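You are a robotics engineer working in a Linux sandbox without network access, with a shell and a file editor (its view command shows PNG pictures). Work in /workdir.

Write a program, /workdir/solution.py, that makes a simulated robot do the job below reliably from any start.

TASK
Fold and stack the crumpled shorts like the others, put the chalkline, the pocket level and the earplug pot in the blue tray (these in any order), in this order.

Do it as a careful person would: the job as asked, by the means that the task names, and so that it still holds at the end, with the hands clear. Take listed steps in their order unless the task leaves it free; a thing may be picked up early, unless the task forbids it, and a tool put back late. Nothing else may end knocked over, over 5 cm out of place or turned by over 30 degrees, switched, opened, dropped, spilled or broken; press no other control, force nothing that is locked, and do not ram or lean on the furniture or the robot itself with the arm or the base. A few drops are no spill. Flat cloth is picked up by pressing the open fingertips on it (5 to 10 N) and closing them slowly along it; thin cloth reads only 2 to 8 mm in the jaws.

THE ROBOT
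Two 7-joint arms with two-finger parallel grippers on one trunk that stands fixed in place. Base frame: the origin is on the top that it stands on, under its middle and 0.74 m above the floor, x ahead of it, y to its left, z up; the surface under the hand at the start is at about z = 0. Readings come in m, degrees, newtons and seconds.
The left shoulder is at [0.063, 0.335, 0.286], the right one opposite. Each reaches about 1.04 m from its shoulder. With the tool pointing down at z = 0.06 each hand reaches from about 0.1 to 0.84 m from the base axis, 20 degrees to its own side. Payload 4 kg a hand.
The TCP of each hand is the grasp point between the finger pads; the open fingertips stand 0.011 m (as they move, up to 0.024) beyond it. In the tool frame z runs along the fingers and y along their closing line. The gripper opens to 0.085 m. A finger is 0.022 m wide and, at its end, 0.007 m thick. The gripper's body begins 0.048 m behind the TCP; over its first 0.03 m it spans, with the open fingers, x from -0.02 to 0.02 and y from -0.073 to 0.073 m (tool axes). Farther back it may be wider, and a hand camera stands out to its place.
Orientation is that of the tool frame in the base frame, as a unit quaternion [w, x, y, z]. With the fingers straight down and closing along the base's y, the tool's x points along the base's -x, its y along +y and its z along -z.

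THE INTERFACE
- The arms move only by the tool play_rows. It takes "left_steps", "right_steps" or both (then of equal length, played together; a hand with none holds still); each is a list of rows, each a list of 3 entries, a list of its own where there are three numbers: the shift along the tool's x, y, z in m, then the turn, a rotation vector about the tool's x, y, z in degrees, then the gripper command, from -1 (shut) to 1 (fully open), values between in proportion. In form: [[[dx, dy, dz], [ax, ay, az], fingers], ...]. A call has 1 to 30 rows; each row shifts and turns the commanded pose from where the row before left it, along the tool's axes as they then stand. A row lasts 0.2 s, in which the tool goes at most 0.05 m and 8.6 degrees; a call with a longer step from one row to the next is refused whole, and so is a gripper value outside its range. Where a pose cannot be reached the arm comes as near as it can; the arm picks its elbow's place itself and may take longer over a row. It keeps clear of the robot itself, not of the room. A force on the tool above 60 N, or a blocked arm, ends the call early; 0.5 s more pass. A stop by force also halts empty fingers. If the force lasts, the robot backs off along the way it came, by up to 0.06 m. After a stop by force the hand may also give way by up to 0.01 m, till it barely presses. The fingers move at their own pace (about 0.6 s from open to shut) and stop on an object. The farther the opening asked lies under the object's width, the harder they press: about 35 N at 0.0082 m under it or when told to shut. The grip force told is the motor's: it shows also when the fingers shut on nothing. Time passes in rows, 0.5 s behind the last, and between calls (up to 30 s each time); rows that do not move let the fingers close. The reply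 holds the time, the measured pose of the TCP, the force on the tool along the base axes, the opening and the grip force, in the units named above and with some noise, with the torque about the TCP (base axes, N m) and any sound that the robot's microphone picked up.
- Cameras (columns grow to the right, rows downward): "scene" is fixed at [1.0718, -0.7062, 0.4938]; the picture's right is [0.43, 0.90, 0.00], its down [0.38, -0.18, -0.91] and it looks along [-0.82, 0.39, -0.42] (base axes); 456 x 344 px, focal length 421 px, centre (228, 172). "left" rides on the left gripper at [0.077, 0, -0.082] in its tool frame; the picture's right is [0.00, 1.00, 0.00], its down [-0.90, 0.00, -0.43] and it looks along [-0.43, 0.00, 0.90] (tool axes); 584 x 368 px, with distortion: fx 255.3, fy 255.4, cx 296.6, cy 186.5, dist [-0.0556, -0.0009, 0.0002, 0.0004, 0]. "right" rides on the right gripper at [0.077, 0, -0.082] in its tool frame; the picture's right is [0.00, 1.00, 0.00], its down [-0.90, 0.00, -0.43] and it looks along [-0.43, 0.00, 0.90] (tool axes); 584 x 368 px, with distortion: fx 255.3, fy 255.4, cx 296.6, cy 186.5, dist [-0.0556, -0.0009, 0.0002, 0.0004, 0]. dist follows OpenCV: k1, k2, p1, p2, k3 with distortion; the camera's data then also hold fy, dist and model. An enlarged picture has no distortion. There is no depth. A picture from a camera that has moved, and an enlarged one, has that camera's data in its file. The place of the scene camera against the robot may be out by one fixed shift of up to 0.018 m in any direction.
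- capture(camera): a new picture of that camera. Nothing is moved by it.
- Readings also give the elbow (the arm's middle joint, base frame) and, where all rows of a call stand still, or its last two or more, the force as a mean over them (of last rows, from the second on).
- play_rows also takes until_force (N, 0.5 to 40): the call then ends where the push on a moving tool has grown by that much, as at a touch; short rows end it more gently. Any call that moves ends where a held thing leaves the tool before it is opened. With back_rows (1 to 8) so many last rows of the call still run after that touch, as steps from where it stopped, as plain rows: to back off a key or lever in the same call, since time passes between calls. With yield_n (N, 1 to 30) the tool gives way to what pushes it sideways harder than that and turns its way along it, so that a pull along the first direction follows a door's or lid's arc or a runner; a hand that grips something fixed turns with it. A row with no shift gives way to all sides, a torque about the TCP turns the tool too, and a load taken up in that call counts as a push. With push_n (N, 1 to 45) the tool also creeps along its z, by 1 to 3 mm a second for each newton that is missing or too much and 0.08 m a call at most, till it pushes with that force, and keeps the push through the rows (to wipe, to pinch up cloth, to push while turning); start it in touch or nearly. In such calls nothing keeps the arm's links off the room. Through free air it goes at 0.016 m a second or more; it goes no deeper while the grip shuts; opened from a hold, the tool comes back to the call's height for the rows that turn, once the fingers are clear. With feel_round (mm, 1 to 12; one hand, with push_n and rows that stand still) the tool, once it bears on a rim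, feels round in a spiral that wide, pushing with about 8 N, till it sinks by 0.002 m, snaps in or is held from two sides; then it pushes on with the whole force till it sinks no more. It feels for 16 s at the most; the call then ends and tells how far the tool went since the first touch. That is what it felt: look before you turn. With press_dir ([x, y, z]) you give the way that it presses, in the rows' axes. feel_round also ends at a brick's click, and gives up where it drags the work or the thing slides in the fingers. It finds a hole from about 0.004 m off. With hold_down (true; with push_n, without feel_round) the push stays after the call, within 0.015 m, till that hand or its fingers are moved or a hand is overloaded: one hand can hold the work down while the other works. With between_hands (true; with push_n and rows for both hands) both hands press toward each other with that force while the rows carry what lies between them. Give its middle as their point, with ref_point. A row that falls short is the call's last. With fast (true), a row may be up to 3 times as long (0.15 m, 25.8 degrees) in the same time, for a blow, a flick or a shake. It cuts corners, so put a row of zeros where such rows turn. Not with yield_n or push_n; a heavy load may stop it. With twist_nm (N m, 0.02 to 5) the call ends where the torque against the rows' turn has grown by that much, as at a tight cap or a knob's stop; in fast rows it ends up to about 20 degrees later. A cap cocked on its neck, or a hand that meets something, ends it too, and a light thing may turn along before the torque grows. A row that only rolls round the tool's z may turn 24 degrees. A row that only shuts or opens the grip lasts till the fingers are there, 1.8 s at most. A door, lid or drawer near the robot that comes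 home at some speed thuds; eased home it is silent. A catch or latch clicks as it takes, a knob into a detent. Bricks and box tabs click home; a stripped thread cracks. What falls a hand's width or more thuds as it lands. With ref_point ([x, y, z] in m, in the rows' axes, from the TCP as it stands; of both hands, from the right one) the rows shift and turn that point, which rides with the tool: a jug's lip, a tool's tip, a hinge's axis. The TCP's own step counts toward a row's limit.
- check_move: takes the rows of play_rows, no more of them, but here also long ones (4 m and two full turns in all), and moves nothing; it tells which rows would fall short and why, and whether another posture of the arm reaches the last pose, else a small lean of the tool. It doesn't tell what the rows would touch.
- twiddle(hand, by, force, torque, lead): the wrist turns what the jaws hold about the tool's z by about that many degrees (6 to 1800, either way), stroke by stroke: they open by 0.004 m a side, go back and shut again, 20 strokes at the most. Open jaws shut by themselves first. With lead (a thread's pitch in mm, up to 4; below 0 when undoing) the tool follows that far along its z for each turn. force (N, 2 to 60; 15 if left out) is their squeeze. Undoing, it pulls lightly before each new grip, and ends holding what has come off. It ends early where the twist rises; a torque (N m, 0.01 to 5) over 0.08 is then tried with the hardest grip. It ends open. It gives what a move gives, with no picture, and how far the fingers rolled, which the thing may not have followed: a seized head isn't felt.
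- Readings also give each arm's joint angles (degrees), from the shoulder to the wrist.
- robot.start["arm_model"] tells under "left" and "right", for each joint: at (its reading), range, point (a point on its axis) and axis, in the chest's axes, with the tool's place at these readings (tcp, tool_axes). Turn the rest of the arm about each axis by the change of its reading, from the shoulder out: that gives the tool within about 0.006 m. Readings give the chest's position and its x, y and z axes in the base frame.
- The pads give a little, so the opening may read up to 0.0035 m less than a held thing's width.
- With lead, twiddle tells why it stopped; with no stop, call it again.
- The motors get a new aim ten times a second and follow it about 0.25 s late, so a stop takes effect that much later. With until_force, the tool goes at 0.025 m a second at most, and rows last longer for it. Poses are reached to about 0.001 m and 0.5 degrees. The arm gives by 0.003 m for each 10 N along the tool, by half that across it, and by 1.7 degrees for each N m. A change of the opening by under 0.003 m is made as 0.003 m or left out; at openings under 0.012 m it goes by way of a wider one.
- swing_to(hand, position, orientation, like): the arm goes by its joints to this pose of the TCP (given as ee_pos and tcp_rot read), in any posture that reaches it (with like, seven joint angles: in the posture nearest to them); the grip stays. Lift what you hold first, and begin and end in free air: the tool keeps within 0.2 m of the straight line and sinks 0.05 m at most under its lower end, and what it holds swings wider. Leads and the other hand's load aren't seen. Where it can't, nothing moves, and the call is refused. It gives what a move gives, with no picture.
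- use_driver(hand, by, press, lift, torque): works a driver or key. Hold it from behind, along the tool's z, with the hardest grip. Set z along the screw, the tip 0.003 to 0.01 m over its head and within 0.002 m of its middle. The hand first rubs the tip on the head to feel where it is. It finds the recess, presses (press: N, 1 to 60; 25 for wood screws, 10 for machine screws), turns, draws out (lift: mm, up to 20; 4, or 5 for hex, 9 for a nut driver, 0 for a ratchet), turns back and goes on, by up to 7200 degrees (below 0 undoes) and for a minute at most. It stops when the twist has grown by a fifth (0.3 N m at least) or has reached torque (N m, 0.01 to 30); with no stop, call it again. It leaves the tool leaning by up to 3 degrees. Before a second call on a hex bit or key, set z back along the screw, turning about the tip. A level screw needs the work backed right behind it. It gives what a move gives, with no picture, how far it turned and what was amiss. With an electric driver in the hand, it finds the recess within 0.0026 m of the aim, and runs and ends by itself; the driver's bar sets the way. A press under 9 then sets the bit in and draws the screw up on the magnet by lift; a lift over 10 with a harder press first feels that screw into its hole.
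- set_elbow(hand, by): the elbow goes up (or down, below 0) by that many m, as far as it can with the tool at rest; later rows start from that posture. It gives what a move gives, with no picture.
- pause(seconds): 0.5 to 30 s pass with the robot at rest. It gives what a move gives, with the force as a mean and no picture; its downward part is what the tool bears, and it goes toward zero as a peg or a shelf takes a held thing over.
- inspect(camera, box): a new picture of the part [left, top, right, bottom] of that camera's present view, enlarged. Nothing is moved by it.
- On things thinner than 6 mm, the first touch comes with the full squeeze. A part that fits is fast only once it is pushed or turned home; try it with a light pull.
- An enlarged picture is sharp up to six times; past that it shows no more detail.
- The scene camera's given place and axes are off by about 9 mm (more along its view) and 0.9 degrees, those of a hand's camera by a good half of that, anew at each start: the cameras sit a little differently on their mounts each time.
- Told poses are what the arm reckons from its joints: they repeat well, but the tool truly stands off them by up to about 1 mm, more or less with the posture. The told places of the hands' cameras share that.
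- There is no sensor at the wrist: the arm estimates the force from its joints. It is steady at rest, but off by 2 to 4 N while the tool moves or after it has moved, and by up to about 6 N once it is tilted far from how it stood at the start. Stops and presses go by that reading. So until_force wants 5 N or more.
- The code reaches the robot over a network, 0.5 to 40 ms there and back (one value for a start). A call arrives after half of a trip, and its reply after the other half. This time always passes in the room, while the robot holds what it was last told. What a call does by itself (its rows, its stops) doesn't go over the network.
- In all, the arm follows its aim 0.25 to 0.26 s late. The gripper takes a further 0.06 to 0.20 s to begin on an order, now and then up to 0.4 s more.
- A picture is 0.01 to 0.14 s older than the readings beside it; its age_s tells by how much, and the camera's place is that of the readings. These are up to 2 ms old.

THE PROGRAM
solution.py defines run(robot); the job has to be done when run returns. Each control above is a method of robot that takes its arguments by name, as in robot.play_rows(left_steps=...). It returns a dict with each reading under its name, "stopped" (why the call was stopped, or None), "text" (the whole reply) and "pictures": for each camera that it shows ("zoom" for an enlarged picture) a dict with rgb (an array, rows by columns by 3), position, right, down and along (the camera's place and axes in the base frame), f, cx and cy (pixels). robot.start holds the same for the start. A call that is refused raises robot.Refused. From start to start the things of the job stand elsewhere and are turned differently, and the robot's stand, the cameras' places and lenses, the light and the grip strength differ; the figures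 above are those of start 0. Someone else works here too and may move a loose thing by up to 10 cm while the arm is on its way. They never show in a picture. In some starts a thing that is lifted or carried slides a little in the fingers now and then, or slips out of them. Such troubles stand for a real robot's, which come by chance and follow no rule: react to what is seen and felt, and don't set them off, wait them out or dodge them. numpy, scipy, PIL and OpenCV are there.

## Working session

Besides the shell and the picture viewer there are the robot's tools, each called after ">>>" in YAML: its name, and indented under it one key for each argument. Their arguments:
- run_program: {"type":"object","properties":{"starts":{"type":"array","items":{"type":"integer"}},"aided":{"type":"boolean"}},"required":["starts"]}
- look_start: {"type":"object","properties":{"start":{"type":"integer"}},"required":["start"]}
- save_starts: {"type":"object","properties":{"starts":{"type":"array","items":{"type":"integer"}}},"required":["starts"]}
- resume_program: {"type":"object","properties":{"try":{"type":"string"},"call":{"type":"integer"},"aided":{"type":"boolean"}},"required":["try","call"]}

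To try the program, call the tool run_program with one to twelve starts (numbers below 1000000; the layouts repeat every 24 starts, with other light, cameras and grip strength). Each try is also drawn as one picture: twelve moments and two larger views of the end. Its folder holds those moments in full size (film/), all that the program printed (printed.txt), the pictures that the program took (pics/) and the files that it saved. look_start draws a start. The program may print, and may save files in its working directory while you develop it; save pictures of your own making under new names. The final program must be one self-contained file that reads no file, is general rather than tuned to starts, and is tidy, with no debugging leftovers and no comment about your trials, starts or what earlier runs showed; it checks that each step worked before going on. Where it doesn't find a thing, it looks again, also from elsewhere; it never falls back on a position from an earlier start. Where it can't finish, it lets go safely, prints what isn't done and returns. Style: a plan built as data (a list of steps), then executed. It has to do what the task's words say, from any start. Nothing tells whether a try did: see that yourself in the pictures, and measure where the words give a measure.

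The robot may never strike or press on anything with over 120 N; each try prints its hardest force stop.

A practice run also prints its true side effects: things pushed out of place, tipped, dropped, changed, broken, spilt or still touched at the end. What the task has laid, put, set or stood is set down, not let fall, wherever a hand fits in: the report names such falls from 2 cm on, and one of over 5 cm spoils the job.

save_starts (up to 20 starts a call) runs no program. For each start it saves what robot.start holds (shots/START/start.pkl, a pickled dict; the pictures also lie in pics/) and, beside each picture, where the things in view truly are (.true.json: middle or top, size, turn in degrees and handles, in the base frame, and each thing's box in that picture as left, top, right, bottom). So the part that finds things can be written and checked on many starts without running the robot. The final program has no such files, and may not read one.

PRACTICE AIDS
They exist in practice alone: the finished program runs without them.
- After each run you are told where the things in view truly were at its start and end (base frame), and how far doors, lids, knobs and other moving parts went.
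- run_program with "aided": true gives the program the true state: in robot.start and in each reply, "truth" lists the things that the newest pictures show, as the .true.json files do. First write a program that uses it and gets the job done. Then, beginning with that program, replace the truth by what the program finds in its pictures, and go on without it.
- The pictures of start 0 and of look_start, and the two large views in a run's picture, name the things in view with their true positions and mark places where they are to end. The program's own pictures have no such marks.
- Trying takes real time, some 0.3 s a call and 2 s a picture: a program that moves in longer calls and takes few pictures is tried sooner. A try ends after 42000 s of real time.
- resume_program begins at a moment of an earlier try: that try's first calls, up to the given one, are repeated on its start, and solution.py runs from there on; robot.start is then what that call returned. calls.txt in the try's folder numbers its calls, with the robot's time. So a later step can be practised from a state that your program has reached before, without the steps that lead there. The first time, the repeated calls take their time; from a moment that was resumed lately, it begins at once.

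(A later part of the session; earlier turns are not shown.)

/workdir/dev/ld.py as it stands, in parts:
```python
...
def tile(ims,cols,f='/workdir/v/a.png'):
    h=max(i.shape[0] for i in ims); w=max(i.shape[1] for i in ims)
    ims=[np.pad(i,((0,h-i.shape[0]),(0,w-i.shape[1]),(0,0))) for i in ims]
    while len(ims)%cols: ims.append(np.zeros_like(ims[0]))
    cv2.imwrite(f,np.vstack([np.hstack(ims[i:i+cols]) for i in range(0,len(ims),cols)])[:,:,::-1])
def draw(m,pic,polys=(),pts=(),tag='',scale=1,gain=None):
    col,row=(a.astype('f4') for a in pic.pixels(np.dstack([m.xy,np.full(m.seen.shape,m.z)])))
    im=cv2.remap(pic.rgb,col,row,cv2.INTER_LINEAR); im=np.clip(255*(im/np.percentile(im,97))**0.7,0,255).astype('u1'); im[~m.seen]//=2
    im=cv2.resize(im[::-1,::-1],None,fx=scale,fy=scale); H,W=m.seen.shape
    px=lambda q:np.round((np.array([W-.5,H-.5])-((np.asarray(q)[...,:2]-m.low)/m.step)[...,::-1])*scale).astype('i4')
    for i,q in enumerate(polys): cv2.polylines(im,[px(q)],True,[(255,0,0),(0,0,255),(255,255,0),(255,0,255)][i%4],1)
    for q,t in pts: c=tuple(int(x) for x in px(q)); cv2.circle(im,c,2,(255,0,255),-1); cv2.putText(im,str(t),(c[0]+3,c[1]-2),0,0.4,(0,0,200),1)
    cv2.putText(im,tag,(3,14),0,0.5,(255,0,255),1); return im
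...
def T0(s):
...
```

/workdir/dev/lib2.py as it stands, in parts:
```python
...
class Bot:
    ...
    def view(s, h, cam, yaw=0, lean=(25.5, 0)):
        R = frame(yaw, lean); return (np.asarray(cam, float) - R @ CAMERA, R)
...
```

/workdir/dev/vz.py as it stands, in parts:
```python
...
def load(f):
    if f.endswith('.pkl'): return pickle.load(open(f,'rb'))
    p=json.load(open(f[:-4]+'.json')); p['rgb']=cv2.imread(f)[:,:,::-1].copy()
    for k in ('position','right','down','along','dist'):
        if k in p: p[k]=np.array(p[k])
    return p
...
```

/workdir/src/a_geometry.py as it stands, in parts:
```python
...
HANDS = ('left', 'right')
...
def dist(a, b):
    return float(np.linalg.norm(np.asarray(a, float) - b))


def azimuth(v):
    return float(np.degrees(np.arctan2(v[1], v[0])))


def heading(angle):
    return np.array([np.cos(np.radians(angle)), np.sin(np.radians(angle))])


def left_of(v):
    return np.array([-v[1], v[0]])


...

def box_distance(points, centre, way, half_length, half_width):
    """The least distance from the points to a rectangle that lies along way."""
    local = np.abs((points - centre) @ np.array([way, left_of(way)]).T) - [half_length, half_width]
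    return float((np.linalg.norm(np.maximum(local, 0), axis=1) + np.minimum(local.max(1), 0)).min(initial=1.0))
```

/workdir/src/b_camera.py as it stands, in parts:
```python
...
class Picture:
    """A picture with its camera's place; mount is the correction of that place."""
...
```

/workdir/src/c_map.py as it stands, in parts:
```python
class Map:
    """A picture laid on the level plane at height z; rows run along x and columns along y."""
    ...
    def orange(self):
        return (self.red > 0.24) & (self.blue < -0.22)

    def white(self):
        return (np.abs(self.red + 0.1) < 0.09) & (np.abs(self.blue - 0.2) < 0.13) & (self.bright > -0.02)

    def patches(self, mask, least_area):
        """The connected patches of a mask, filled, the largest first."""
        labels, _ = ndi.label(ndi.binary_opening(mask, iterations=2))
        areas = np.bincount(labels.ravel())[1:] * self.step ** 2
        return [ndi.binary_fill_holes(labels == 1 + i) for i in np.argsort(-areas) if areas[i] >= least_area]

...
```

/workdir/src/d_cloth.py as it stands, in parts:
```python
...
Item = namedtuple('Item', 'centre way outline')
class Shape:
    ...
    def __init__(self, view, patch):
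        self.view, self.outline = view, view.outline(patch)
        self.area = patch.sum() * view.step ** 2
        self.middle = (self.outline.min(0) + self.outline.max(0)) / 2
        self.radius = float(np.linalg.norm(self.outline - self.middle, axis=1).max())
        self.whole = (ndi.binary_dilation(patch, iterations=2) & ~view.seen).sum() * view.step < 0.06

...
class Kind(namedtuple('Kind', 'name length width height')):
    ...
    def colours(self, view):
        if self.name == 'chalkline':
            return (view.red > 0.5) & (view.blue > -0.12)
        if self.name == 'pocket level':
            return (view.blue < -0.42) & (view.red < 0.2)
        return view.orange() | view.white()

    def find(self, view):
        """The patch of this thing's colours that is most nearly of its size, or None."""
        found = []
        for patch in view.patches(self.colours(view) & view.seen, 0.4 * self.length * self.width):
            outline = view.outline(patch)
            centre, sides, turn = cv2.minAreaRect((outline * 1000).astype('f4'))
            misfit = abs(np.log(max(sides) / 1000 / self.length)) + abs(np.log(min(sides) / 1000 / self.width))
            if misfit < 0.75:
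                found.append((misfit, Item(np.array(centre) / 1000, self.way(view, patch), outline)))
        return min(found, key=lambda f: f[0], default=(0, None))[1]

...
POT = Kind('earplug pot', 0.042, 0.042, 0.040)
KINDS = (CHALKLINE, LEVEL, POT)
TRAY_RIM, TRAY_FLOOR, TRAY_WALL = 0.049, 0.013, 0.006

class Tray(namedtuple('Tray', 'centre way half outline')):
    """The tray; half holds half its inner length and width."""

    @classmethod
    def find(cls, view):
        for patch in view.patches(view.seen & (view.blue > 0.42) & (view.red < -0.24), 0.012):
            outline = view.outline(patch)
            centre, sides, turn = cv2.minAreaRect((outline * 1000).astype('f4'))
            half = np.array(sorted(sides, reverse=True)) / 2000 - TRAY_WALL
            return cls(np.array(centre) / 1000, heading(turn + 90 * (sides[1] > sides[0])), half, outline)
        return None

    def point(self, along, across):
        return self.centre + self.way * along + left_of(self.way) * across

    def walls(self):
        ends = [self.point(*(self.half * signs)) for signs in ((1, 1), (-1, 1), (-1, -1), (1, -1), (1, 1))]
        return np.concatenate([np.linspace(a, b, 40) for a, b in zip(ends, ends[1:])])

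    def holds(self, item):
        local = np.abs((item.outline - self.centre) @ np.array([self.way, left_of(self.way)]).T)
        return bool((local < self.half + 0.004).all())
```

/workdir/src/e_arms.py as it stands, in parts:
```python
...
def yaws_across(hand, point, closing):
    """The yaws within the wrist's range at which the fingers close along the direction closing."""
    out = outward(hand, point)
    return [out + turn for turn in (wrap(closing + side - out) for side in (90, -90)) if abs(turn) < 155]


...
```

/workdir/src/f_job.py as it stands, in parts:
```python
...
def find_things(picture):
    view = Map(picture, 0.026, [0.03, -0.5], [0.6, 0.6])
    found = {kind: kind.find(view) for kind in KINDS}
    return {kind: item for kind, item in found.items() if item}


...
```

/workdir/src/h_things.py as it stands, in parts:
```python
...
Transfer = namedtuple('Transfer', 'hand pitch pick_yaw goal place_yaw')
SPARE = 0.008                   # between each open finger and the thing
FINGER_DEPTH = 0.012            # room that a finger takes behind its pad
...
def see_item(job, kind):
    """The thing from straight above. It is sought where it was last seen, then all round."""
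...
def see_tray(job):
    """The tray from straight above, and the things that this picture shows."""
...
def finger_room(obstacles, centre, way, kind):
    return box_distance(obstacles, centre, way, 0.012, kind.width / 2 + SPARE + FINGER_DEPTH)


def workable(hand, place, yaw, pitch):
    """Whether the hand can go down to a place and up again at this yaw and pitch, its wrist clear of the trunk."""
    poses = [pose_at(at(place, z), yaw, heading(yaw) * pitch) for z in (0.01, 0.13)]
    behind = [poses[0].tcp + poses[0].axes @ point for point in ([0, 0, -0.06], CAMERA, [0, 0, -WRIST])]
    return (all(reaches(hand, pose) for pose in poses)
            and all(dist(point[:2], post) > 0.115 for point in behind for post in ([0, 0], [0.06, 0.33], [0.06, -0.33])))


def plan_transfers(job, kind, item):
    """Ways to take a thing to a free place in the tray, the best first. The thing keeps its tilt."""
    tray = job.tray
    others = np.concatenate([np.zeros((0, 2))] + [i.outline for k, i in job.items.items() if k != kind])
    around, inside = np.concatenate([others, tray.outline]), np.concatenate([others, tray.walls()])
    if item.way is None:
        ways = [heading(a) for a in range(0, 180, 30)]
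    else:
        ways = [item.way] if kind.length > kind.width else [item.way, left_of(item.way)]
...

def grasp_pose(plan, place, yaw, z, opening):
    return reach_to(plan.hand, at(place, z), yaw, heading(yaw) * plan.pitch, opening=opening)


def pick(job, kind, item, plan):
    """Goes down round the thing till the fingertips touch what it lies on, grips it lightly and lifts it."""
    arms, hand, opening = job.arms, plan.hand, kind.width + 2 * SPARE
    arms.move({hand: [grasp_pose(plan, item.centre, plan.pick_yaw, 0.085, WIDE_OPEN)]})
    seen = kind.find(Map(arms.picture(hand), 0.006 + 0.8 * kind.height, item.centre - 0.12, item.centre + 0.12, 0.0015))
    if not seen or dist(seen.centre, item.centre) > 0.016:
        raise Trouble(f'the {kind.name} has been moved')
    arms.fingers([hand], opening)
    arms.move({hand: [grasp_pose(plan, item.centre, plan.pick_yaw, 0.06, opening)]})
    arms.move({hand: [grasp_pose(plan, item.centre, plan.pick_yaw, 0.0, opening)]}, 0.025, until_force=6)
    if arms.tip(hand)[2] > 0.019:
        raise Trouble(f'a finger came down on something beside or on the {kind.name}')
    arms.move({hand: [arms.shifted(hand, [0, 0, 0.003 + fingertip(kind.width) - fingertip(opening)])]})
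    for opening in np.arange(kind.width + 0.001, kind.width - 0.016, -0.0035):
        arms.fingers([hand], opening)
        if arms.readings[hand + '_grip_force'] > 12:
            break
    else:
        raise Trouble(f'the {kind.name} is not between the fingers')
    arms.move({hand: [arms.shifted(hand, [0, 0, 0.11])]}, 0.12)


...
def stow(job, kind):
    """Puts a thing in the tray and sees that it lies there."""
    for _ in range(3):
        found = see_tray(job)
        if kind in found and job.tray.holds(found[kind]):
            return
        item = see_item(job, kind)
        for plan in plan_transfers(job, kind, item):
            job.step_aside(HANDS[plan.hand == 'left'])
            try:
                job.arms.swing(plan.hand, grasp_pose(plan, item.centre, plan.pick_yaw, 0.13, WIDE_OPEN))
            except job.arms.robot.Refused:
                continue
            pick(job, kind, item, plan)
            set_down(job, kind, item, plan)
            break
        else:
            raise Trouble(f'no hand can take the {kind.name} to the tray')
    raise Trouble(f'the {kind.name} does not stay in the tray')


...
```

>>> run_program:
  starts: [0,14,7]
  aided: true

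```text
start 0: the program ran to its end; ended at 403 s after 221 calls; force stops 0; side effects: none; picture: runs/010_start0/film.png
truly, at the start (base frame, m): green work shorts middle [0.526, -0.709, 0.033], its own corners (two of the hem, then the upper outer ends) [[0.578, -0.705, 0.001], [0.543, -0.591, 0.001], [0.435, -0.606, 0.003], [0.447, -0.757, 0.003]], the middle of its top edge [0.49, -0.638, 0.001], 18% lying open; chalkline middle [0.224, -0.023, 0.023], turned -97.0 degrees; blue tray top [0.23, 0.195, 0.013], turned 0.0 degrees; pocket level middle [0.129, -0.033, 0.019], turned 173.0 degrees; earplug pot middle [0.106, 0.038, 0.025], turned 72.0 degrees; folded green shorts middle [0.494, 0.143, 0.024], turned 91.0 degrees; folded green shorts middle [0.513, 0.158, 0.008], turned 89.0 degrees; pocket job board middle [0.23, 0.11, 0.005], turned 0.0 degrees
truly, at the end (base frame, m): green work shorts middle [0.526, -0.709, 0.033], its own corners (two of the hem, then the upper outer ends) [[0.578, -0.705, 0.001], [0.543, -0.591, 0.001], [0.435, -0.606, 0.003], [0.447, -0.757, 0.003]], the middle of its top edge [0.49, -0.638, 0.001], 18% lying open; chalkline middle [0.192, 0.177, 0.027], turned -90.0 degrees; blue tray top [0.23, 0.195, 0.013], turned 0.0 degrees; pocket level middle [0.272, 0.218, 0.023], turned -89.0 degrees; earplug pot middle [0.27, 0.149, 0.033], turned 53.0 degrees; blue tray middle [0.23, 0.195, 0.029], turned 0.0 degrees; pocket job board middle [0.23, 0.11, 0.005], turned 0.0 degrees; folded green shorts middle [0.494, 0.143, 0.024], turned 91.0 degrees; folded green shorts middle [0.513, 0.158, 0.008], turned 89.0 degrees
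Stopped: stopped in row 3 (right hand): the held thing left the tool; the commanded pose is now the measured one. Not done: put the earplug pot in the blue tray; take the hands clear.

start 14: the program ran to its end; ended at 578 s after 268 calls; force stops 0; side effects: none; picture: runs/010_start14/film.png
truly, at the start (base frame, m): green work shorts middle [0.558, -0.558, 0.033], its own corners (two of the hem, then the upper outer ends) [[0.603, -0.586, 0.001], [0.643, -0.475, 0.001], [0.548, -0.421, 0.003], [0.466, -0.549, 0.003]], the middle of its top edge [0.572, -0.48, 0.001], 18% lying open; chalkline middle [0.165, 0.125, 0.023], turned -58.0 degrees; blue tray top [0.27, 0.369, 0.013], turned 2.0 degrees; pocket level middle [0.308, 0.116, 0.019], turned -100.0 degrees; earplug pot middle [0.12, 0.201, 0.02], turned 96.0 degrees; folded green shorts middle [0.544, 0.294, 0.024], turned 91.0 degrees; folded green shorts middle [0.563, 0.308, 0.008], turned 89.0 degrees; pocket job board middle [0.272, 0.284, 0.005], turned 2.0 degrees; blue tray middle [0.27, 0.369, 0.029], turned 2.0 degrees
truly, at the end (base frame, m): green work shorts middle [0.558, -0.558, 0.033], its own corners (two of the hem, then the upper outer ends) [[0.603, -0.586, 0.001], [0.643, -0.475, 0.001], [0.548, -0.421, 0.003], [0.466, -0.549, 0.003]], the middle of its top edge [0.572, -0.48, 0.001], 18% lying open; chalkline middle [0.236, 0.343, 0.027], turned -87.0 degrees; blue tray top [0.27, 0.369, 0.013], turned 2.0 degrees; pocket level middle [0.315, 0.353, 0.023], turned -88.0 degrees; earplug pot middle [0.222, 0.418, 0.033], turned 3.0 degrees; blue tray middle [0.27, 0.369, 0.029], turned 2.0 degrees; pocket job board middle [0.272, 0.284, 0.005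], turned 2.0 degrees; folded green shorts middle [0.544, 0.294, 0.024], turned 91.0 degrees; folded green shorts middle [0.563, 0.308, 0.008], turned 89.0 degrees
Stopped: the earplug pot does not stay in the tray. Not done: put the earplug pot in the blue tray; take the hands clear.

start 7: the program ran to its end; ended at 255 s after 115 calls; force stops 0; side effects: none; picture: runs/010_start7/film.png
truly, at the start (base frame, m): green work shorts middle [0.499, -0.502, 0.033], its own corners (two of the hem, then the upper outer ends) [[0.549, -0.519, 0.001], [0.563, -0.402, 0.001], [0.458, -0.371, 0.003], [0.407, -0.514, 0.003]], the middle of its top edge [0.495, -0.423, 0.001], 18% lying open; chalkline middle [0.193, 0.239, 0.023], turned -97.0 degrees; blue tray top [0.26, 0.388, 0.013], turned -3.0 degrees; pocket level middle [0.219, 0.136, 0.019], turned -141.0 degrees; earplug pot middle [0.32, 0.215, 0.029], turned -3.0 degrees; folded green shorts middle [0.548, 0.335, 0.024], turned 91.0 degrees; folded green shorts middle [0.567, 0.35, 0.008], turned 88.0 degrees; pocket job board middle [0.256, 0.303, 0.005], turned -3.0 degrees; blue tray middle [0.26, 0.388, 0.029], turned -3.0 degrees
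truly, at the end (base frame, m): green work shorts middle [0.499, -0.502, 0.033], its own corners (two of the hem, then the upper outer ends) [[0.549, -0.519, 0.001], [0.563, -0.402, 0.001], [0.458, -0.371, 0.003], [0.407, -0.514, 0.003]], the middle of its top edge [0.495, -0.423, 0.001], 18% lying open; chalkline middle [0.295, 0.363, 0.027], turned -93.0 degrees; blue tray top [0.26, 0.388, 0.013], turned -3.0 degrees; pocket level middle [0.215, 0.37, 0.023], turned -92.0 degrees; earplug pot middle [0.258, 0.429, 0.033], turned -5.0 degrees; blue tray middle [0.26, 0.388, 0.029], turned -3.0 degrees; folded green shorts middle [0.548, 0.335, 0.024], turned 91.0 degrees; folded green shorts middle [0.567, 0.35, 0.008], turned 88.0 degrees; pocket job board middle [0.256, 0.303, 0.005], turned -3.0 degrees
```

```bash
cd /workdir; for s in 0 14 7; do echo "-- $s"; cut -c1-210 runs/010_start$s/log.txt; done; ls runs/010_start14/p | tail -22 | tr '\n' ' '
```

```text
-- 0
  0.0 == look over the table #0
 80.7 pile [ 0.628 -0.005] edge 0.678 lane -0.325 shorts [ 0.517 -0.705] {'chalkline': array([ 0.222, -0.02 ]), 'pocket level': array([ 0.13 , -0.031]), 'earplug pot': array([0.095, 0.039])}
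 80.7 == put the chalkline in the blue tray #26
106.3 picked chalkline [ 0.222 -0.021] ('right', 0, 82.59638944875799) [0.193 0.18 ] 90 [('r', [0.221, -0.021, 0.123], 83, 0.05, 20.7)]
112.9 lowered True [('r', [0.193, 0.18, 0.016], 90, 0.05, 20.3)]
128.8 == put the pocket level in the blue tray #51
156.8 picked pocket level [ 0.127 -0.032] ('right', 0, -7.874198810136477) [0.273 0.21 ] 90 [('r', [0.126, -0.031, 0.123], -8, 0.0321, 20.0)]
164.2 lowered True [('r', [0.273, 0.211, 0.016], 90, 0.0321, 20.3)]
179.7 == put the earplug pot in the blue tray #76
180.5 REFUSED swing_to it found no way there; nothing moved [0.04 0.34 0.32]
180.5 REFUSED swing_to it found no way there; nothing moved [0.06 0.34 0.31]
180.5 REFUSED swing_to it found no way there; nothing moved [0.02 0.34 0.33]
180.5 REFUSED swing_to it found no way there; nothing moved [0.05 0.3  0.32]
180.5 REFUSED swing_to it found no way there; nothing moved [0.07 0.32 0.31]
180.5 REFUSED swing_to it found no way there; nothing moved [0.04 0.29 0.33]
180.5 REFUSED swing_to it found no way there; nothing moved [0.05 0.37 0.32]
180.5 REFUSED swing_to it found no way there; nothing moved [0.07 0.36 0.31]
180.5 REFUSED swing_to it found no way there; nothing moved [0.04 0.38 0.33]
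180.5 REFUSED swing_to it found no way there; nothing moved [0.08 0.29 0.32]
180.5 REFUSED swing_to it found no way there; nothing moved [0.09 0.3  0.31]
180.5 REFUSED swing_to it found no way there; nothing moved [0.08 0.27 0.33]
180.5 REFUSED swing_to it found no way there; nothing moved [0.08 0.39 0.32]
180.5 REFUSED swing_to it found no way there; nothing moved [0.09 0.37 0.31]
180.5 REFUSED swing_to it found no way there; nothing moved [0.08 0.41 0.33]
180.5 REFUSED swing_to it found no way there; nothing moved [0.13 0.3  0.32]
180.5 REFUSED swing_to it found no way there; nothing moved [0.11 0.31 0.31]
216.7 picked earplug pot [0.099 0.04 ] ('right', -10, 60.000000000000014) [0.278 0.15 ] 90 [('r', [0.098, 0.039, 0.124], 60, 0.0408, 20.0)]
222.7 lowered False [('r', [0.278, 0.149, 0.037], 90, 0.0408, 19.8)]
230.5 lowered True [('r', [0.098, 0.039, 0.014], 60, 0.0408, 20.1)]
246.9 REFUSED swing_to it found no way there; nothing moved [0.04 0.34 0.32]
246.9 REFUSED swing_to it found no way there; nothing moved [0.06 0.34 0.31]
246.9 REFUSED swing_to it found no way there; nothing moved [0.02 0.34 0.33]
246.9 REFUSED swing_to it found no way there; nothing moved [0.05 0.3  0.32]
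246.9 REFUSED swing_to it found no way there; nothing moved [0.07 0.31 0.31]
246.9 REFUSED swing_to it found no way there; nothing moved [0.04 0.29 0.33]
246.9 REFUSED swing_to it found no way there; nothing moved [0.05 0.37 0.32]
246.9 REFUSED swing_to it found no way there; nothing moved [0.07 0.36 0.31]
246.9 REFUSED swing_to it found no way there; nothing moved [0.04 0.38 0.33]
246.9 REFUSED swing_to it found no way there; nothing moved [0.08 0.28 0.32]
246.9 REFUSED swing_to it found no way there; nothing moved [0.09 0.3  0.31]
246.9 REFUSED swing_to it found no way there; nothing moved [0.08 0.27 0.33]
246.9 REFUSED swing_to it found no way there; nothing moved [0.08 0.39 0.32]
246.9 REFUSED swing_to it found no way there; nothing moved [0.09 0.37 0.31]
246.9 REFUSED swing_to it found no way there; nothing moved [0.08 0.41 0.33]
246.9 REFUSED swing_to it found no way there; nothing moved [0.13 0.3  0.32]
246.9 REFUSED swing_to it found no way there; nothing moved [0.11 0.31 0.31]
283.6 picked earplug pot [0.099 0.05 ] ('right', -10, 89.99999999999999) [0.274 0.15 ] 90 [('r', [0.1, 0.049, 0.124], 90, 0.0408, 20.4)]
289.7 lowered True [('r', [0.274, 0.151, 0.026], 90, 0.0408, 20.1)]
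324.4 pick raised a finger came down on something beside or on the earplug pot
324.4 !! Trouble a finger came down on something beside or on the earplug pot
329.1 == put the earplug pot in the blue tray #151
359.1 pick raised a finger came down on something beside or on the earplug pot
359.1 !! Trouble a finger came down on something beside or on the earplug pot
363.7 == put the earplug pot in the blue tray #167
398.0 STOP play_rows stopped in row 3 (right hand): the held thing left the tool; the commanded pose is now the
398.0 pick raised stopped in row 3 (right hand): the held thing left the tool; the commanded pose is now the measured one
398.0 !! Trouble stopped in row 3 (right hand): the held thing left the tool; the commanded pose is now the measured one
402.7 end, real 779 s
-- 14
  0.0 == look over the table #0
 70.6 pile [0.678 0.145] edge 0.728 lane -0.175 shorts [ 0.571 -0.554] {'chalkline': array([0.166, 0.127]), 'pocket level': array([0.307, 0.117]), 'earplug pot': array([0.127, 0.202])}
 70.6 == put the chalkline in the blue tray #26
106.4 picked chalkline [0.165 0.127] ('right', 10, 122.80598035235914) [0.235 0.346] 92 [('r', [0.164, 0.127, 0.125], 123, 0.054, 18.1)]
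113.1 lowered True [('r', [0.236, 0.347, 0.015], 92, 0.05, 1.7)]
126.8 == put the pocket level in the blue tray #52
154.5 picked pocket level [0.308 0.116] ('right', 10, 79.70087475422787) [0.315 0.354] 92 [('r', [0.308, 0.117, 0.124], 80, 0.032, 17.5)]
161.4 lowered True [('r', [0.315, 0.354, 0.017], 92, 0.032, 17.6)]
175.1 == put the earplug pot in the blue tray #77
175.9 REFUSED swing_to it found no way there; nothing moved [0.01 0.36 0.32]
175.9 REFUSED swing_to it found no way there; nothing moved [0.03 0.36 0.31]
183.2 REFUSED swing_to it found no way there; nothing moved [-0.01  0.07  0.22]
183.2 REFUSED swing_to it found no way there; nothing moved [0.01 0.07 0.21]
183.2 REFUSED swing_to it found no way there; nothing moved [-0.03  0.07  0.23]
183.2 REFUSED swing_to it found no way there; nothing moved [0.   0.04 0.22]
183.2 REFUSED swing_to it found no way there; nothing moved [0.02 0.05 0.21]
183.2 REFUSED swing_to it found no way there; nothing moved [-0.01  0.03  0.23]
201.1 REFUSED swing_to it found no way there; nothing moved [0.06 0.2  0.23]
228.7 STOP play_rows stopped in row 3 (right hand): the held thing left the tool; the commanded pose is now the
228.7 pick raised stopped in row 3 (right hand): the held thing left the tool; the commanded pose is now the measured one
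228.7 !! Trouble stopped in row 3 (right hand): the held thing left the tool; the commanded pose is now the measured one
233.9 == put the earplug pot in the blue tray #100
242.8 REFUSED swing_to it found no way there; nothing moved [0.01 0.36 0.32]
242.8 REFUSED swing_to it found no way there; nothing moved [0.02 0.36 0.31]
257.7 REFUSED swing_to it found no way there; nothing moved [-0.02 -0.08  0.22]
257.7 REFUSED swing_to it found no way there; nothing moved [ 0.   -0.08  0.21]
257.7 REFUSED swing_to it found no way there; nothing moved [-0.04 -0.08  0.23]
276.7 REFUSED swing_to it found no way there; nothing moved [0.06 0.2  0.23]
307.3 picked earplug pot [0.133 0.205] ('right', 18, 180.0) [0.273 0.413] 92 [('r', [0.131, 0.205, 0.114], 180, 0.04, 15.9)]
314.6 lowered True [('r', [0.273, 0.414, 0.017], 92, 0.0395, 14.8)]
348.9 REFUSED swing_to it found no way there; nothing moved [0.02 0.32 0.22]
348.9 REFUSED swing_to it found no way there; nothing moved [0.03 0.34 0.21]
348.9 REFUSED swing_to it found no way there; nothing moved [0.01 0.31 0.23]
348.9 REFUSED swing_to it found no way there; nothing moved [0.05 0.31 0.22]
348.9 REFUSED swing_to it found no way there; nothing moved [0.05 0.32 0.21]
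348.9 REFUSED swing_to it found no way there; nothing moved [0.05 0.29 0.23]
348.9 REFUSED swing_to it found no way there; nothing moved [0.09 0.32 0.22]
348.9 REFUSED swing_to it found no way there; nothing moved [0.08 0.33 0.21]
348.9 REFUSED swing_to it found no way there; nothing moved [0.11 0.3  0.23]
348.9 !! Trouble no camera gets over [0.06 0.36]
348.9 == put the earplug pot in the blue tray #140
351.8 REFUSED swing_to it found no way there; nothing moved [0.01 0.36 0.32]
351.8 REFUSED swing_to it found no way there; nothing moved [0.03 0.36 0.31]
359.0 REFUSED swing_to it found no way there; nothing moved [-0.01  0.06  0.22]
359.0 REFUSED swing_to it found no way there; nothing moved [0.01 0.06 0.21]
359.0 REFUSED swing_to it found no way there; nothing moved [-0.02  0.06  0.23]
359.0 REFUSED swing_to it found no way there; nothing moved [0.01 0.03 0.22]
359.0 REFUSED swing_to it found no way there; nothing moved [0.02 0.04 0.21]
359.0 REFUSED swing_to it found no way there; nothing moved [-0.01  0.02  0.23]
406.3 picked earplug pot [0.273 0.412] ('right', 18, 95.19442892074585) [0.223 0.411] 92 [('r', [0.273, 0.413, 0.128], 95, 0.0393, 15.2)]
411.9 lowered True [('r', [0.223, 0.411, 0.019], 92, 0.0393, 15.3)]
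425.8 REFUSED swing_to it found no way there; nothing moved [0.01 0.36 0.32]
425.8 REFUSED swing_to it found no way there; nothing moved [0.03 0.36 0.31]
479.4 picked earplug pot [0.223 0.409] ('right', 18, 89.99999999999999) [0.223 0.406] 92 [('r', [0.222, 0.408, 0.129], 90, 0.0393, 15.8)]
484.9 lowered True [('r', [0.222, 0.407, 0.019], 92, 0.0393, 15.9)]
498.8 REFUSED swing_to it found no way there; nothing moved [0.01 0.36 0.32]
498.8 REFUSED swing_to it found no way there; nothing moved [0.03 0.36 0.31]
513.7 REFUSED swing_to it found no way there; nothing moved [-0.02 -0.08  0.22]
513.7 REFUSED swing_to it found no way there; nothing moved [ 0.   -0.08  0.21]
513.7 REFUSED swing_to it found no way there; nothing moved [-0.04 -0.08  0.23]
568.1 picked earplug pot [0.222 0.407] ('right', 18, 90.00000000000001) [0.223 0.41 ] 93 [('r', [0.223, 0.407, 0.128], 90, 0.0393, 16.1)]
573.3 lowered True [('r', [0.223, 0.41, 0.019], 93, 0.0393, 15.7)]
578.2 !! Trouble the earplug pot does not stay in the tray
578.2 end, real 1123 s
-- 7
  0.0 == look over the table #0
 69.5 pile [0.684 0.182] edge 0.732 lane -0.138 shorts [ 0.504 -0.491] {'chalkline': array([0.194, 0.24 ]), 'pocket level': array([0.219, 0.137]), 'earplug pot': array([0.322, 0.214])}
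 69.5 == put the chalkline in the blue tray #26
 93.1 pick raised the chalkline has been moved
 93.1 !! Trouble the chalkline has been moved
 97.4 == put the chalkline in the blue tray #38
136.3 picked chalkline [0.184 0.182] ('right', 10, 83.80034734798662) [0.295 0.363] 87 [('r', [0.184, 0.182, 0.124], 84, 0.05, 18.1)]
143.1 lowered True [('r', [0.295, 0.363, 0.018], 87, 0.05, 18.0)]
156.4 == put the pocket level in the blue tray #64
186.3 picked pocket level [0.218 0.136] ('right', 10, 37.34275044758405) [0.215 0.372] 88 [('r', [0.219, 0.135, 0.125], 37, 0.0321, 17.7)]
193.0 lowered True [('r', [0.216, 0.371, 0.017], 88, 0.0321, 17.3)]
206.3 == put the earplug pot in the blue tray #89
232.2 picked earplug pot [0.32  0.215] ('right', 18, 90.00000000000001) [0.258 0.43 ] 88 [('r', [0.321, 0.216, 0.125], 90, 0.0413, 30.6)]
238.7 lowered True [('r', [0.258, 0.43, 0.02], 88, 0.0413, 30.7)]
252.6 == take the hands clear #114
255.5 end, real 482 s
030_left_see_item.pkl 031_right_pick-pick.pkl 032_left_see_tray.pkl 033_left_see_item.pkl 034_left_see_item.pkl 035_left_see_tray.pkl 036_left_see_item.pkl 037_left_see_item.pkl 038_left_see_item.pkl 039_left_see_item.pkl 040_right_pick-pick.pkl 041_left_see_tray.pkl 042_left_see_item.pkl 043_left_see_item.pkl 044_left_see_item.pkl 045_right_pick-pick.pkl 046_left_see_tray.pkl 047_left_see_item.pkl 048_right_see_item.pkl 049_left_see_item.pkl 050_left_see_item.pkl 051_right_pick-pick.pkl 
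```

```bash
cd /workdir; cat >> dev/ld.py <<'E'
def P(run,s,pat,i=0):
    """picture i of those matching pat -> Picture, truth, name"""
    f=sorted(glob.glob(f'/workdir/runs/{int(run):03d}_start{s}/p/*{pat}*.pkl'))[i]; p,t,m,n=pickle.load(open(f,'rb')); p['rgb']=cv2.imdecode(p['rgb'],1)
    return Picture(p,m),t,os.path.basename(f)[:-4]
def NP(run,s,pat): return len(glob.glob(f'/workdir/runs/{int(run):03d}_start{s}/p/*{pat}*.pkl'))
def gam(im): return np.clip(255*(im/np.percentile(im,98))**0.7,0,255).astype('u1')
def raw(p,tag='',w=584):
    im=cv2.resize(gam(p.rgb),(w,int(w*p.rgb.shape[0]/p.rgb.shape[1])),interpolation=cv2.INTER_AREA); cv2.putText(im,tag,(3,14),0,0.45,(255,0,255),1); return im
E
cat > /tmp/a.py <<'E'
exec(open('/workdir/dev/ld.py').read())
ims=[]
for s,pat,i in ((0,'see_tray',-1),(0,'see_tray',-4),(0,'see_item',-1),(14,'see_tray',-1),(14,'see_tray',4),(14,'see_item',2),(14,'pick',2),(14,'pick',3)):
    p,t,n=P(10,s,pat,i); c=p.eye[:2] if pat!='pick' else np.array([0.13,0.2]); r=0.3 if pat!='pick' else 0.12
    m=Map(p,0.026,c-r,c+r,r/180); f=find_things(p); tr=Tray.find(Map(p,TRAY_RIM,c-.4,c+.4))
    ims.append(draw(m,p,polys=[i.outline for i in f.values()]+([tr.walls()] if tr else []),pts=[(i.centre,k.name[:3]) for k,i in f.items()],tag=f'{s} {n}'))
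tile(ims,4)
E
python3 /tmp/a.py
```

```text
(no output)
```

View /workdir/v/a.png

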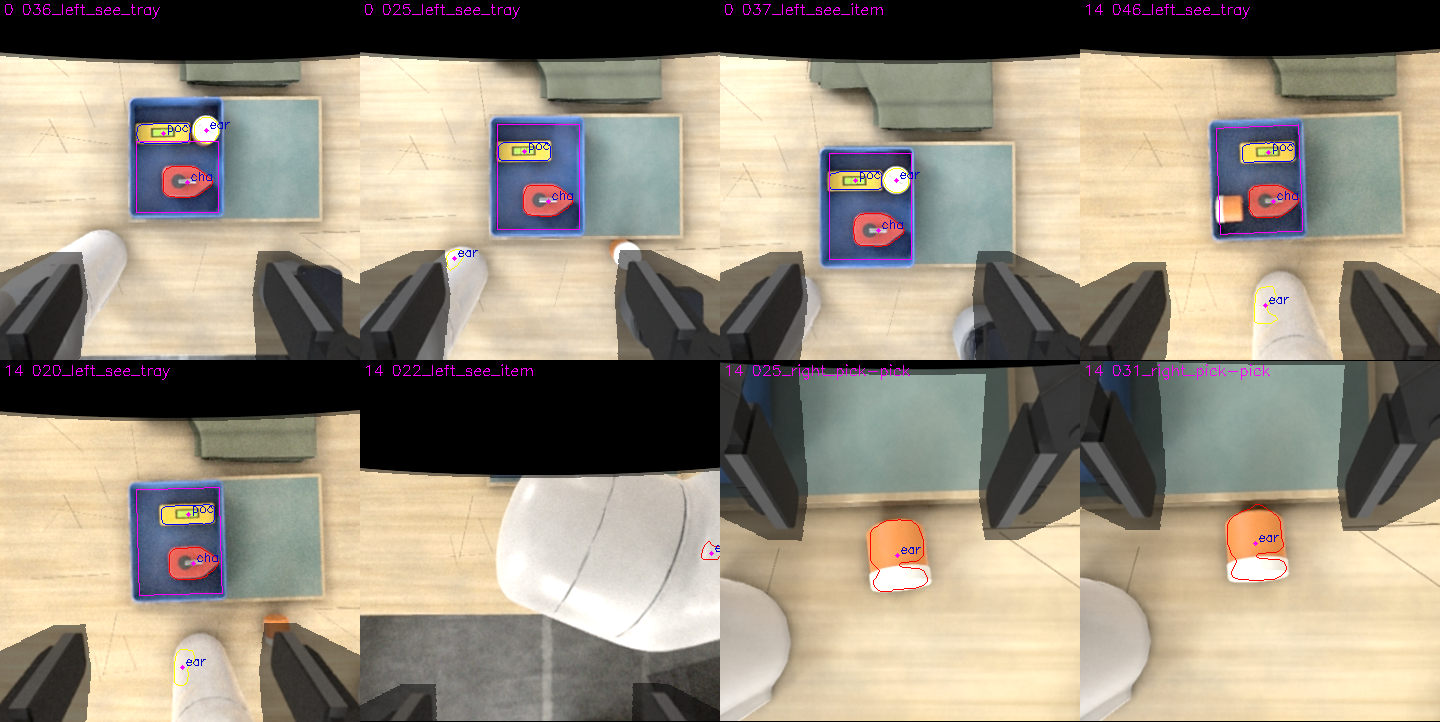

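```bash
cd /workdir; cat > dev/sub.py <<'E'
def sub(f,a,b):
    f='/workdir/src/'+f if '/' not in f else f
    s=open(f).read(); assert s.count(a)==1,(f,s.count(a),a); open(f,'w').write(s.replace(a,b))
def cut(f,a,b,new):
    """replace from marker a up to (not including) marker b"""
    f='/workdir/src/'+f if '/' not in f else f
    s=open(f).read(); i=s.index(a); j=s.index(b,i+1) if b else len(s); open(f,'w').write(s[:i]+new+s[j:])
E
python3 - <<'E'
exec(open('/workdir/dev/sub.py').read())
sub('c_map.py','''    def white(self):
        return (np.abs(self.red + 0.1) < 0.09) & (np.abs(self.blue - 0.2) < 0.13) & (self.bright > -0.02)
''','''    def white(self):
        return (np.abs(self.red + 0.1) < 0.1) & (np.abs(self.blue - 0.22) < 0.13) & (self.bright > -0.45)

    def cut_off(self, patch):
        """The length over which a patch borders on what is not seen."""
        return (ndi.binary_dilation(patch, iterations=2) & ~self.seen).sum() * self.step / 2
''')
sub('d_cloth.py','(ndi.binary_dilation(patch, iterations=2) & ~view.seen).sum() * view.step < 0.06','view.cut_off(patch) < 0.03')
sub('d_cloth.py','        return view.orange() | view.white()\n','''        white = ndi.binary_opening(view.white(), iterations=round(0.002 / view.step))
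        return ndi.binary_closing(view.orange() | white, iterations=round(0.006 / view.step))
''')
sub('d_cloth.py','''            if misfit < 0.75:
''','''            lit = self is not POT or (view.orange() | (view.bright > 0))[patch].mean() > 0.4
            if misfit < 0.75 and lit and view.cut_off(patch) < 0.01:
''')
cut('d_cloth.py',"        for patch in view.patches(view.seen & (view.blue > 0.42)","    def point(",'''        blue = ndi.binary_opening(view.seen & (view.blue > 0.42) & (view.red < -0.24))
        for patch in view.patches(ndi.binary_dilation(blue, iterations=12), 0.025):
            centre, sides, turn = cv2.minAreaRect((view.xy[blue & patch] * 1000).astype('f4'))
            half = np.array(sorted(sides, reverse=True)) / 2000 - TRAY_WALL
            if view.cut_off(blue & patch) < 0.02:
                return cls(np.array(centre) / 1000, heading(turn + 90 * (sides[1] > sides[0])), half)
        return None

''')
sub('d_cloth.py',"'centre way half outline'","'centre way half'")
sub('d_cloth.py','''    def walls(self):
        ends = [self.point(*(self.half * signs)) for signs in ((1, 1), (-1, 1), (-1, -1), (1, -1), (1, 1))]''','''    def walls(self, out=0.0):
        ends = [self.point(*((self.half + out) * signs)) for signs in ((1, 1), (-1, 1), (-1, -1), (1, -1), (1, 1))]''')
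sub('d_cloth.py','''        local = np.abs((item.outline - self.centre) @ np.array([self.way, left_of(self.way)]).T)
        return bool((local < self.half + 0.004).all())''','''        return bool(box_distances(item.outline, self.centre, self.way, *self.half).max() < TRAY_WALL + 0.002)''')
cut('a_geometry.py','def box_distance',None,'''def box_distances(points, centre, way, half_length, half_width):
    """The distances of points from a rectangle that lies along way; below zero inside it."""
    local = np.abs((points - centre) @ np.array([way, left_of(way)]).T) - [half_length, half_width]
    return np.linalg.norm(np.maximum(local, 0), axis=1) + np.minimum(local.max(1), 0)
''')
sub('h_things.py','return box_distance(obstacles, centre, way, 0.012, kind.width / 2 + SPARE + FINGER_DEPTH)','return box_distances(obstacles, centre, way, 0.012, kind.width / 2 + SPARE + FINGER_DEPTH).min()')
cut('h_things.py','def plan_transfers','def grasp_pose','''def tray_places(tray, kind, others):
    """Scored places and directions in the tray: with room for the thing and the fingers, and leaving the most."""
    obstacles = np.concatenate([tray.walls(), *others])
    spots = np.array([tray.point(along, across) for along in np.arange(-0.07, 0.071, 0.004)
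                      for across in np.arange(-0.048, 0.049, 0.004)])
    free = np.linalg.norm(spots[:, None] - obstacles, axis=2).min(1)
    places = []
    for way in (tray.way, left_of(tray.way)):
        for spot in spots[free > kind.width / 2 + 0.001]:
            box = spot, way, kind.length / 2, kind.width / 2
            room = min(finger_room(obstacles, spot, way, kind) + 0.006, box_distances(obstacles, *box).min())
            left = np.minimum(free, box_distances(spots, *box)).max()
            places.append((200 * min(room, 0.007) + 10 * (room if kind is KINDS[-1] else left), spot, way))
    return sorted(places, key=lambda p: -p[0])[:60]


def plan_transfers(job, kind, item):
    """Ways to take a thing to a free place in the tray, the best first. The thing keeps its tilt."""
    others = [other.outline for k, other in job.items.items() if k is not kind]
    around = np.concatenate([job.tray.walls(TRAY_WALL), *others])
    if item.way is None:
        ways = [heading(a) for a in range(0, 180, 30)]
    else:
        ways = [item.way] if kind.length > kind.width else [item.way, left_of(item.way)]
    takes = [(200 * min(finger_room(around, item.centre, way, kind), 0.006), item.centre, way) for way in ways]
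    places = tray_places(job.tray, kind, others)
    plans = []
    for hand in HANDS:
        for pitch in (0, 10, -10, 18, -18, 26, -26):
            picks, drops = ([(score, spot, yaw) for score, spot, way in choices
                             for yaw in yaws_across(hand, spot, azimuth(way) + 90) if workable(hand, spot, yaw, pitch)]
                            for choices in (takes, places))
            options = [(room + score - abs(pitch) / 100 - abs(place_yaw - yaw) / 2000,
                        Transfer(hand, pitch, yaw, goal, place_yaw))
                       for room, _, yaw in picks for score, goal, place_yaw in drops]
            plans += sorted(options, key=lambda o: -o[0])[:1]
    return [plan for _, plan in sorted(plans, key=lambda p: -p[0])]


''')
sub('h_things.py','np.arange(kind.width + 0.001, kind.width - 0.016, -0.0035)','np.arange(kind.width - 0.0035, kind.width - 0.016, -0.0035)')
sub('h_things.py',"    for _ in range(3):\n        found = see_tray(job)\n        if kind in found and job.tray.holds(found[kind]):\n            return\n        item = see_item(job, kind)\n","    for _ in range(3):\n        item = see_tray(job).get(kind)\n        if not (item and job.tray.holds(item)):\n            item = see_item(job, kind)\n        if job.tray.holds(item):\n            return\n")
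E
cat > /tmp/a.py <<'E'
exec(open('/workdir/dev/ld.py').read())
for s in (0,7,14):
  out=[]
  for i in range(NP(10,s,'_see_[it]')):
    p,t,n=P(10,s,'_see_[it]',i); f=find_things(p); c=p.eye[:2]; tr=Tray.find(Map(p,TRAY_RIM,c-.4,c+.4)); T={x['name']:x for x in t}; o=''
    for k in KINDS:
        if k in f: o+='%d'%min(99,1000*dist(f[k].centre,T[k.name]['centre'][:2])) if k.name in T else 'F'
        else: o+='-' if k.name in T else '.'
        o+=','
    if 'tray' in n: o+='T%d/%s'%(1000*dist(tr.centre,T0(s)['blue tray'].get('top',T0(s)['blue tray'].get('centre'))[:2]),(tr.half*1000).astype(int)) if tr else 'noT'
    out.append(o)
  print(s,' '.join(out))
# offline packing over all layouts
import time
class J: pass
for s in range(24):
    T=T0(s); j=J(); tt=T['blue tray']; j.tray=Tray(np.array(tt.get('top',tt.get('centre'))[:2]),heading(tt['yaw']),np.array([0.09,0.07])); j.items={}
    def item(k,c,w):
        if k is POT: return Item(c,w,np.array([c+0.021*heading(a) for a in range(0,360,10)]))
        return Item(c,w,Tray(c,w,np.array([k.length,k.width])/2).walls()[::2])
    for k in KINDS:
        x=T[k.name]; j.items[k]=item(k,np.array(x['centre'][:2]),None if k is POT and x['tilt']<45 else heading(x['yaw']))
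    o=''; t0=time.time()
    for k in KINDS:
        pl=plan_transfers(j,k,j.items[k]); q=pl[0]; oth=[i.outline for kk,i in j.items.items() if kk is not k]
        fr=finger_room(np.concatenate([j.tray.walls(0.006),*oth]),j.items[k].centre,heading(q.pick_yaw),k); ob=np.concatenate([j.tray.walls(),*oth]); w=heading(q.place_yaw)
        o+=' | %s%+d n%d f%d g%d b%d'%(q.hand[0],q.pitch,len(pl),fr*1000,1000*finger_room(ob,q.goal,w,k),1000*box_distances(ob,q.goal,w,k.length/2,k.width/2).min()); j.items[k]=item(k,q.goal,w)
    print(s,o,'%.1fs'%(time.time()-t0))
E
python3 /tmp/a.py
```

```text
0 4,-,-,T2/[87 67] 3,0,5, 4,-,-,T1/[87 68] 4,-,-,T2/[87 68] 5,2,6, 4,2,-,T2/[87 68] 4,2,-,T2/[88 68] 2,1,-, 5,2,5, 5,-,8, 4,1,-,T1/[86 67] 2,2,-, 6,2,6, 4,-,2, 2,0,1,T2/[86 67] 4,1,2, 2,1,4,T2/[89 68] 3,1,1, 2,1,4,T2/[89 67] 3,0,1,
7 0,2,8,T3/[89 70] 1,1,7, 0,1,8,T3/[88 69] 0,0,7, 3,1,8,T3/[88 69] 3,1,8,T3/[88 69] 7,0,7, 3,2,8,T3/[88 69] 3,2,8,T3/[89 70] 4,1,0, 3,1,2,T2/[89 69]
14 -,4,-,T1/[88 68] 3,4,-,T2/[88 69] 1,3,1, 2,4,-,T1/[88 69] 2,5,-,T1/[88 69] 8,0,1, 3,0,-,T1/[88 69] 3,0,-,T1/[88 69] -,-,-, -,-,3, -,-,2, 2,0,-,T1/[88 69] -,-,-, -,-,-, 5,1,0, -,-,1, 3,0,4,T1/[88 69] 5,-,12, 2,0,2, 2,0,4,T1/[88 69] -,-,-, -,-,-, 6,2,12, 2,0,1, 3,0,4,T1/[88 68] -,-,-, 9,1,12, 3,-,3, 3,0,3,T1/[88 69] -,-,-, -,-,-, 7,1,10, 3,2,2,
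0  | r+0 n11 f3 g2 b9 | r+0 n6 f16 g1 b7 | r-10 n6 f68 g11 b17 0.9s
1  | r+0 n13 f16 g2 b9 | r+0 n10 f17 g1 b6 | r+0 n11 f149 g10 b21 0.9s
2  | r+0 n6 f13 g2 b9 | r+0 n7 f40 g2 b6 | r+10 n5 f138 g11 b19 0.8s
3  | l+0 n14 f15 g2 b9 | l+0 n13 f84 g2 b6 | r+0 n13 f81 g10 b20 1.0s
4  | l+0 n14 f12 g2 b9 | l+0 n10 f78 g1 b7 | l+0 n14 f54 g10 b16 1.1s
5  | r+10 n5 f11 g2 b9 | r+10 n5 f120 g3 b9 | l-10 n8 f51 g0 b3 0.8s
6  | r+0 n8 f12 g3 b9 | r+10 n7 f98 g2 b6 | r+10 n9 f64 g10 b15 0.8s
7  | r+10 n3 f45 g2 b8 | r+10 n5 f95 g3 b9 | l-10 n8 f52 g0 b3 0.8s
8  | l+0 n14 f26 g2 b9 | r+0 n13 f33 g1 b7 | r+0 n13 f74 g11 b21 0.9s
9  | l+0 n14 f13 g2 b9 | r+10 n12 f99 g1 b7 | r+0 n14 f76 g11 b17 0.9s
10  | r+0 n6 f12 g2 b9 | r+0 n7 f94 g1 b6 | r+10 n5 f80 g10 b19 0.8s
11  | l+0 n14 f12 g2 b9 | l+0 n6 f88 g1 b7 | l+0 n14 f76 g11 b17 1.1s
12  | r+10 n3 f26 g2 b9 | r+10 n5 f42 g3 b9 | l-10 n8 f53 g0 b3 0.7s
13  | r+0 n8 f53 g3 b9 | r+10 n5 f106 g2 b6 | r+10 n9 f23 g10 b15 0.8s
14  | r+10 n5 f55 g2 b9 | r+10 n4 f147 g2 b6 | r+10 n4 f67 g10 b19 0.8s
15  | r+0 n4 f12 g3 b9 | l-10 n9 f71 g1 b6 | r+0 n10 f79 g10 b12 0.8s
16  | r+10 n5 f0 g2 b9 | r+0 n5 f64 g1 b7 | r+10 n5 f206 g11 b19 0.8s
17  | r+0 n6 f2 g2 b8 | r+0 n7 f43 g2 b7 | r+10 n5 f80 g11 b20 0.8s
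18  | l+0 n14 f12 g2 b9 | l+0 n10 f89 g2 b7 | r+0 n13 f79 g11 b19 0.9s
19  | r+0 n13 f12 g2 b8 | r+0 n11 f89 g1 b7 | r+0 n11 f136 g10 b17 0.9s
20  | r+0 n6 f13 g2 b9 | l-10 n9 f61 g1 b6 | r+0 n12 f150 g6 b13 0.8s
21  | r+0 n7 f12 g2 b9 | r+10 n11 f64 g1 b7 | r+0 n12 f71 g11 b17 0.8s
22  | l+0 n8 f17 g2 b9 | l+0 n9 f114 g2 b7 | r+0 n13 f81 g11 b19 1.0s
23  | r+0 n6 f15 g3 b8 | r+0 n9 f39 g2 b6 | r+10 n8 f80 g10 b18 0.8s
```

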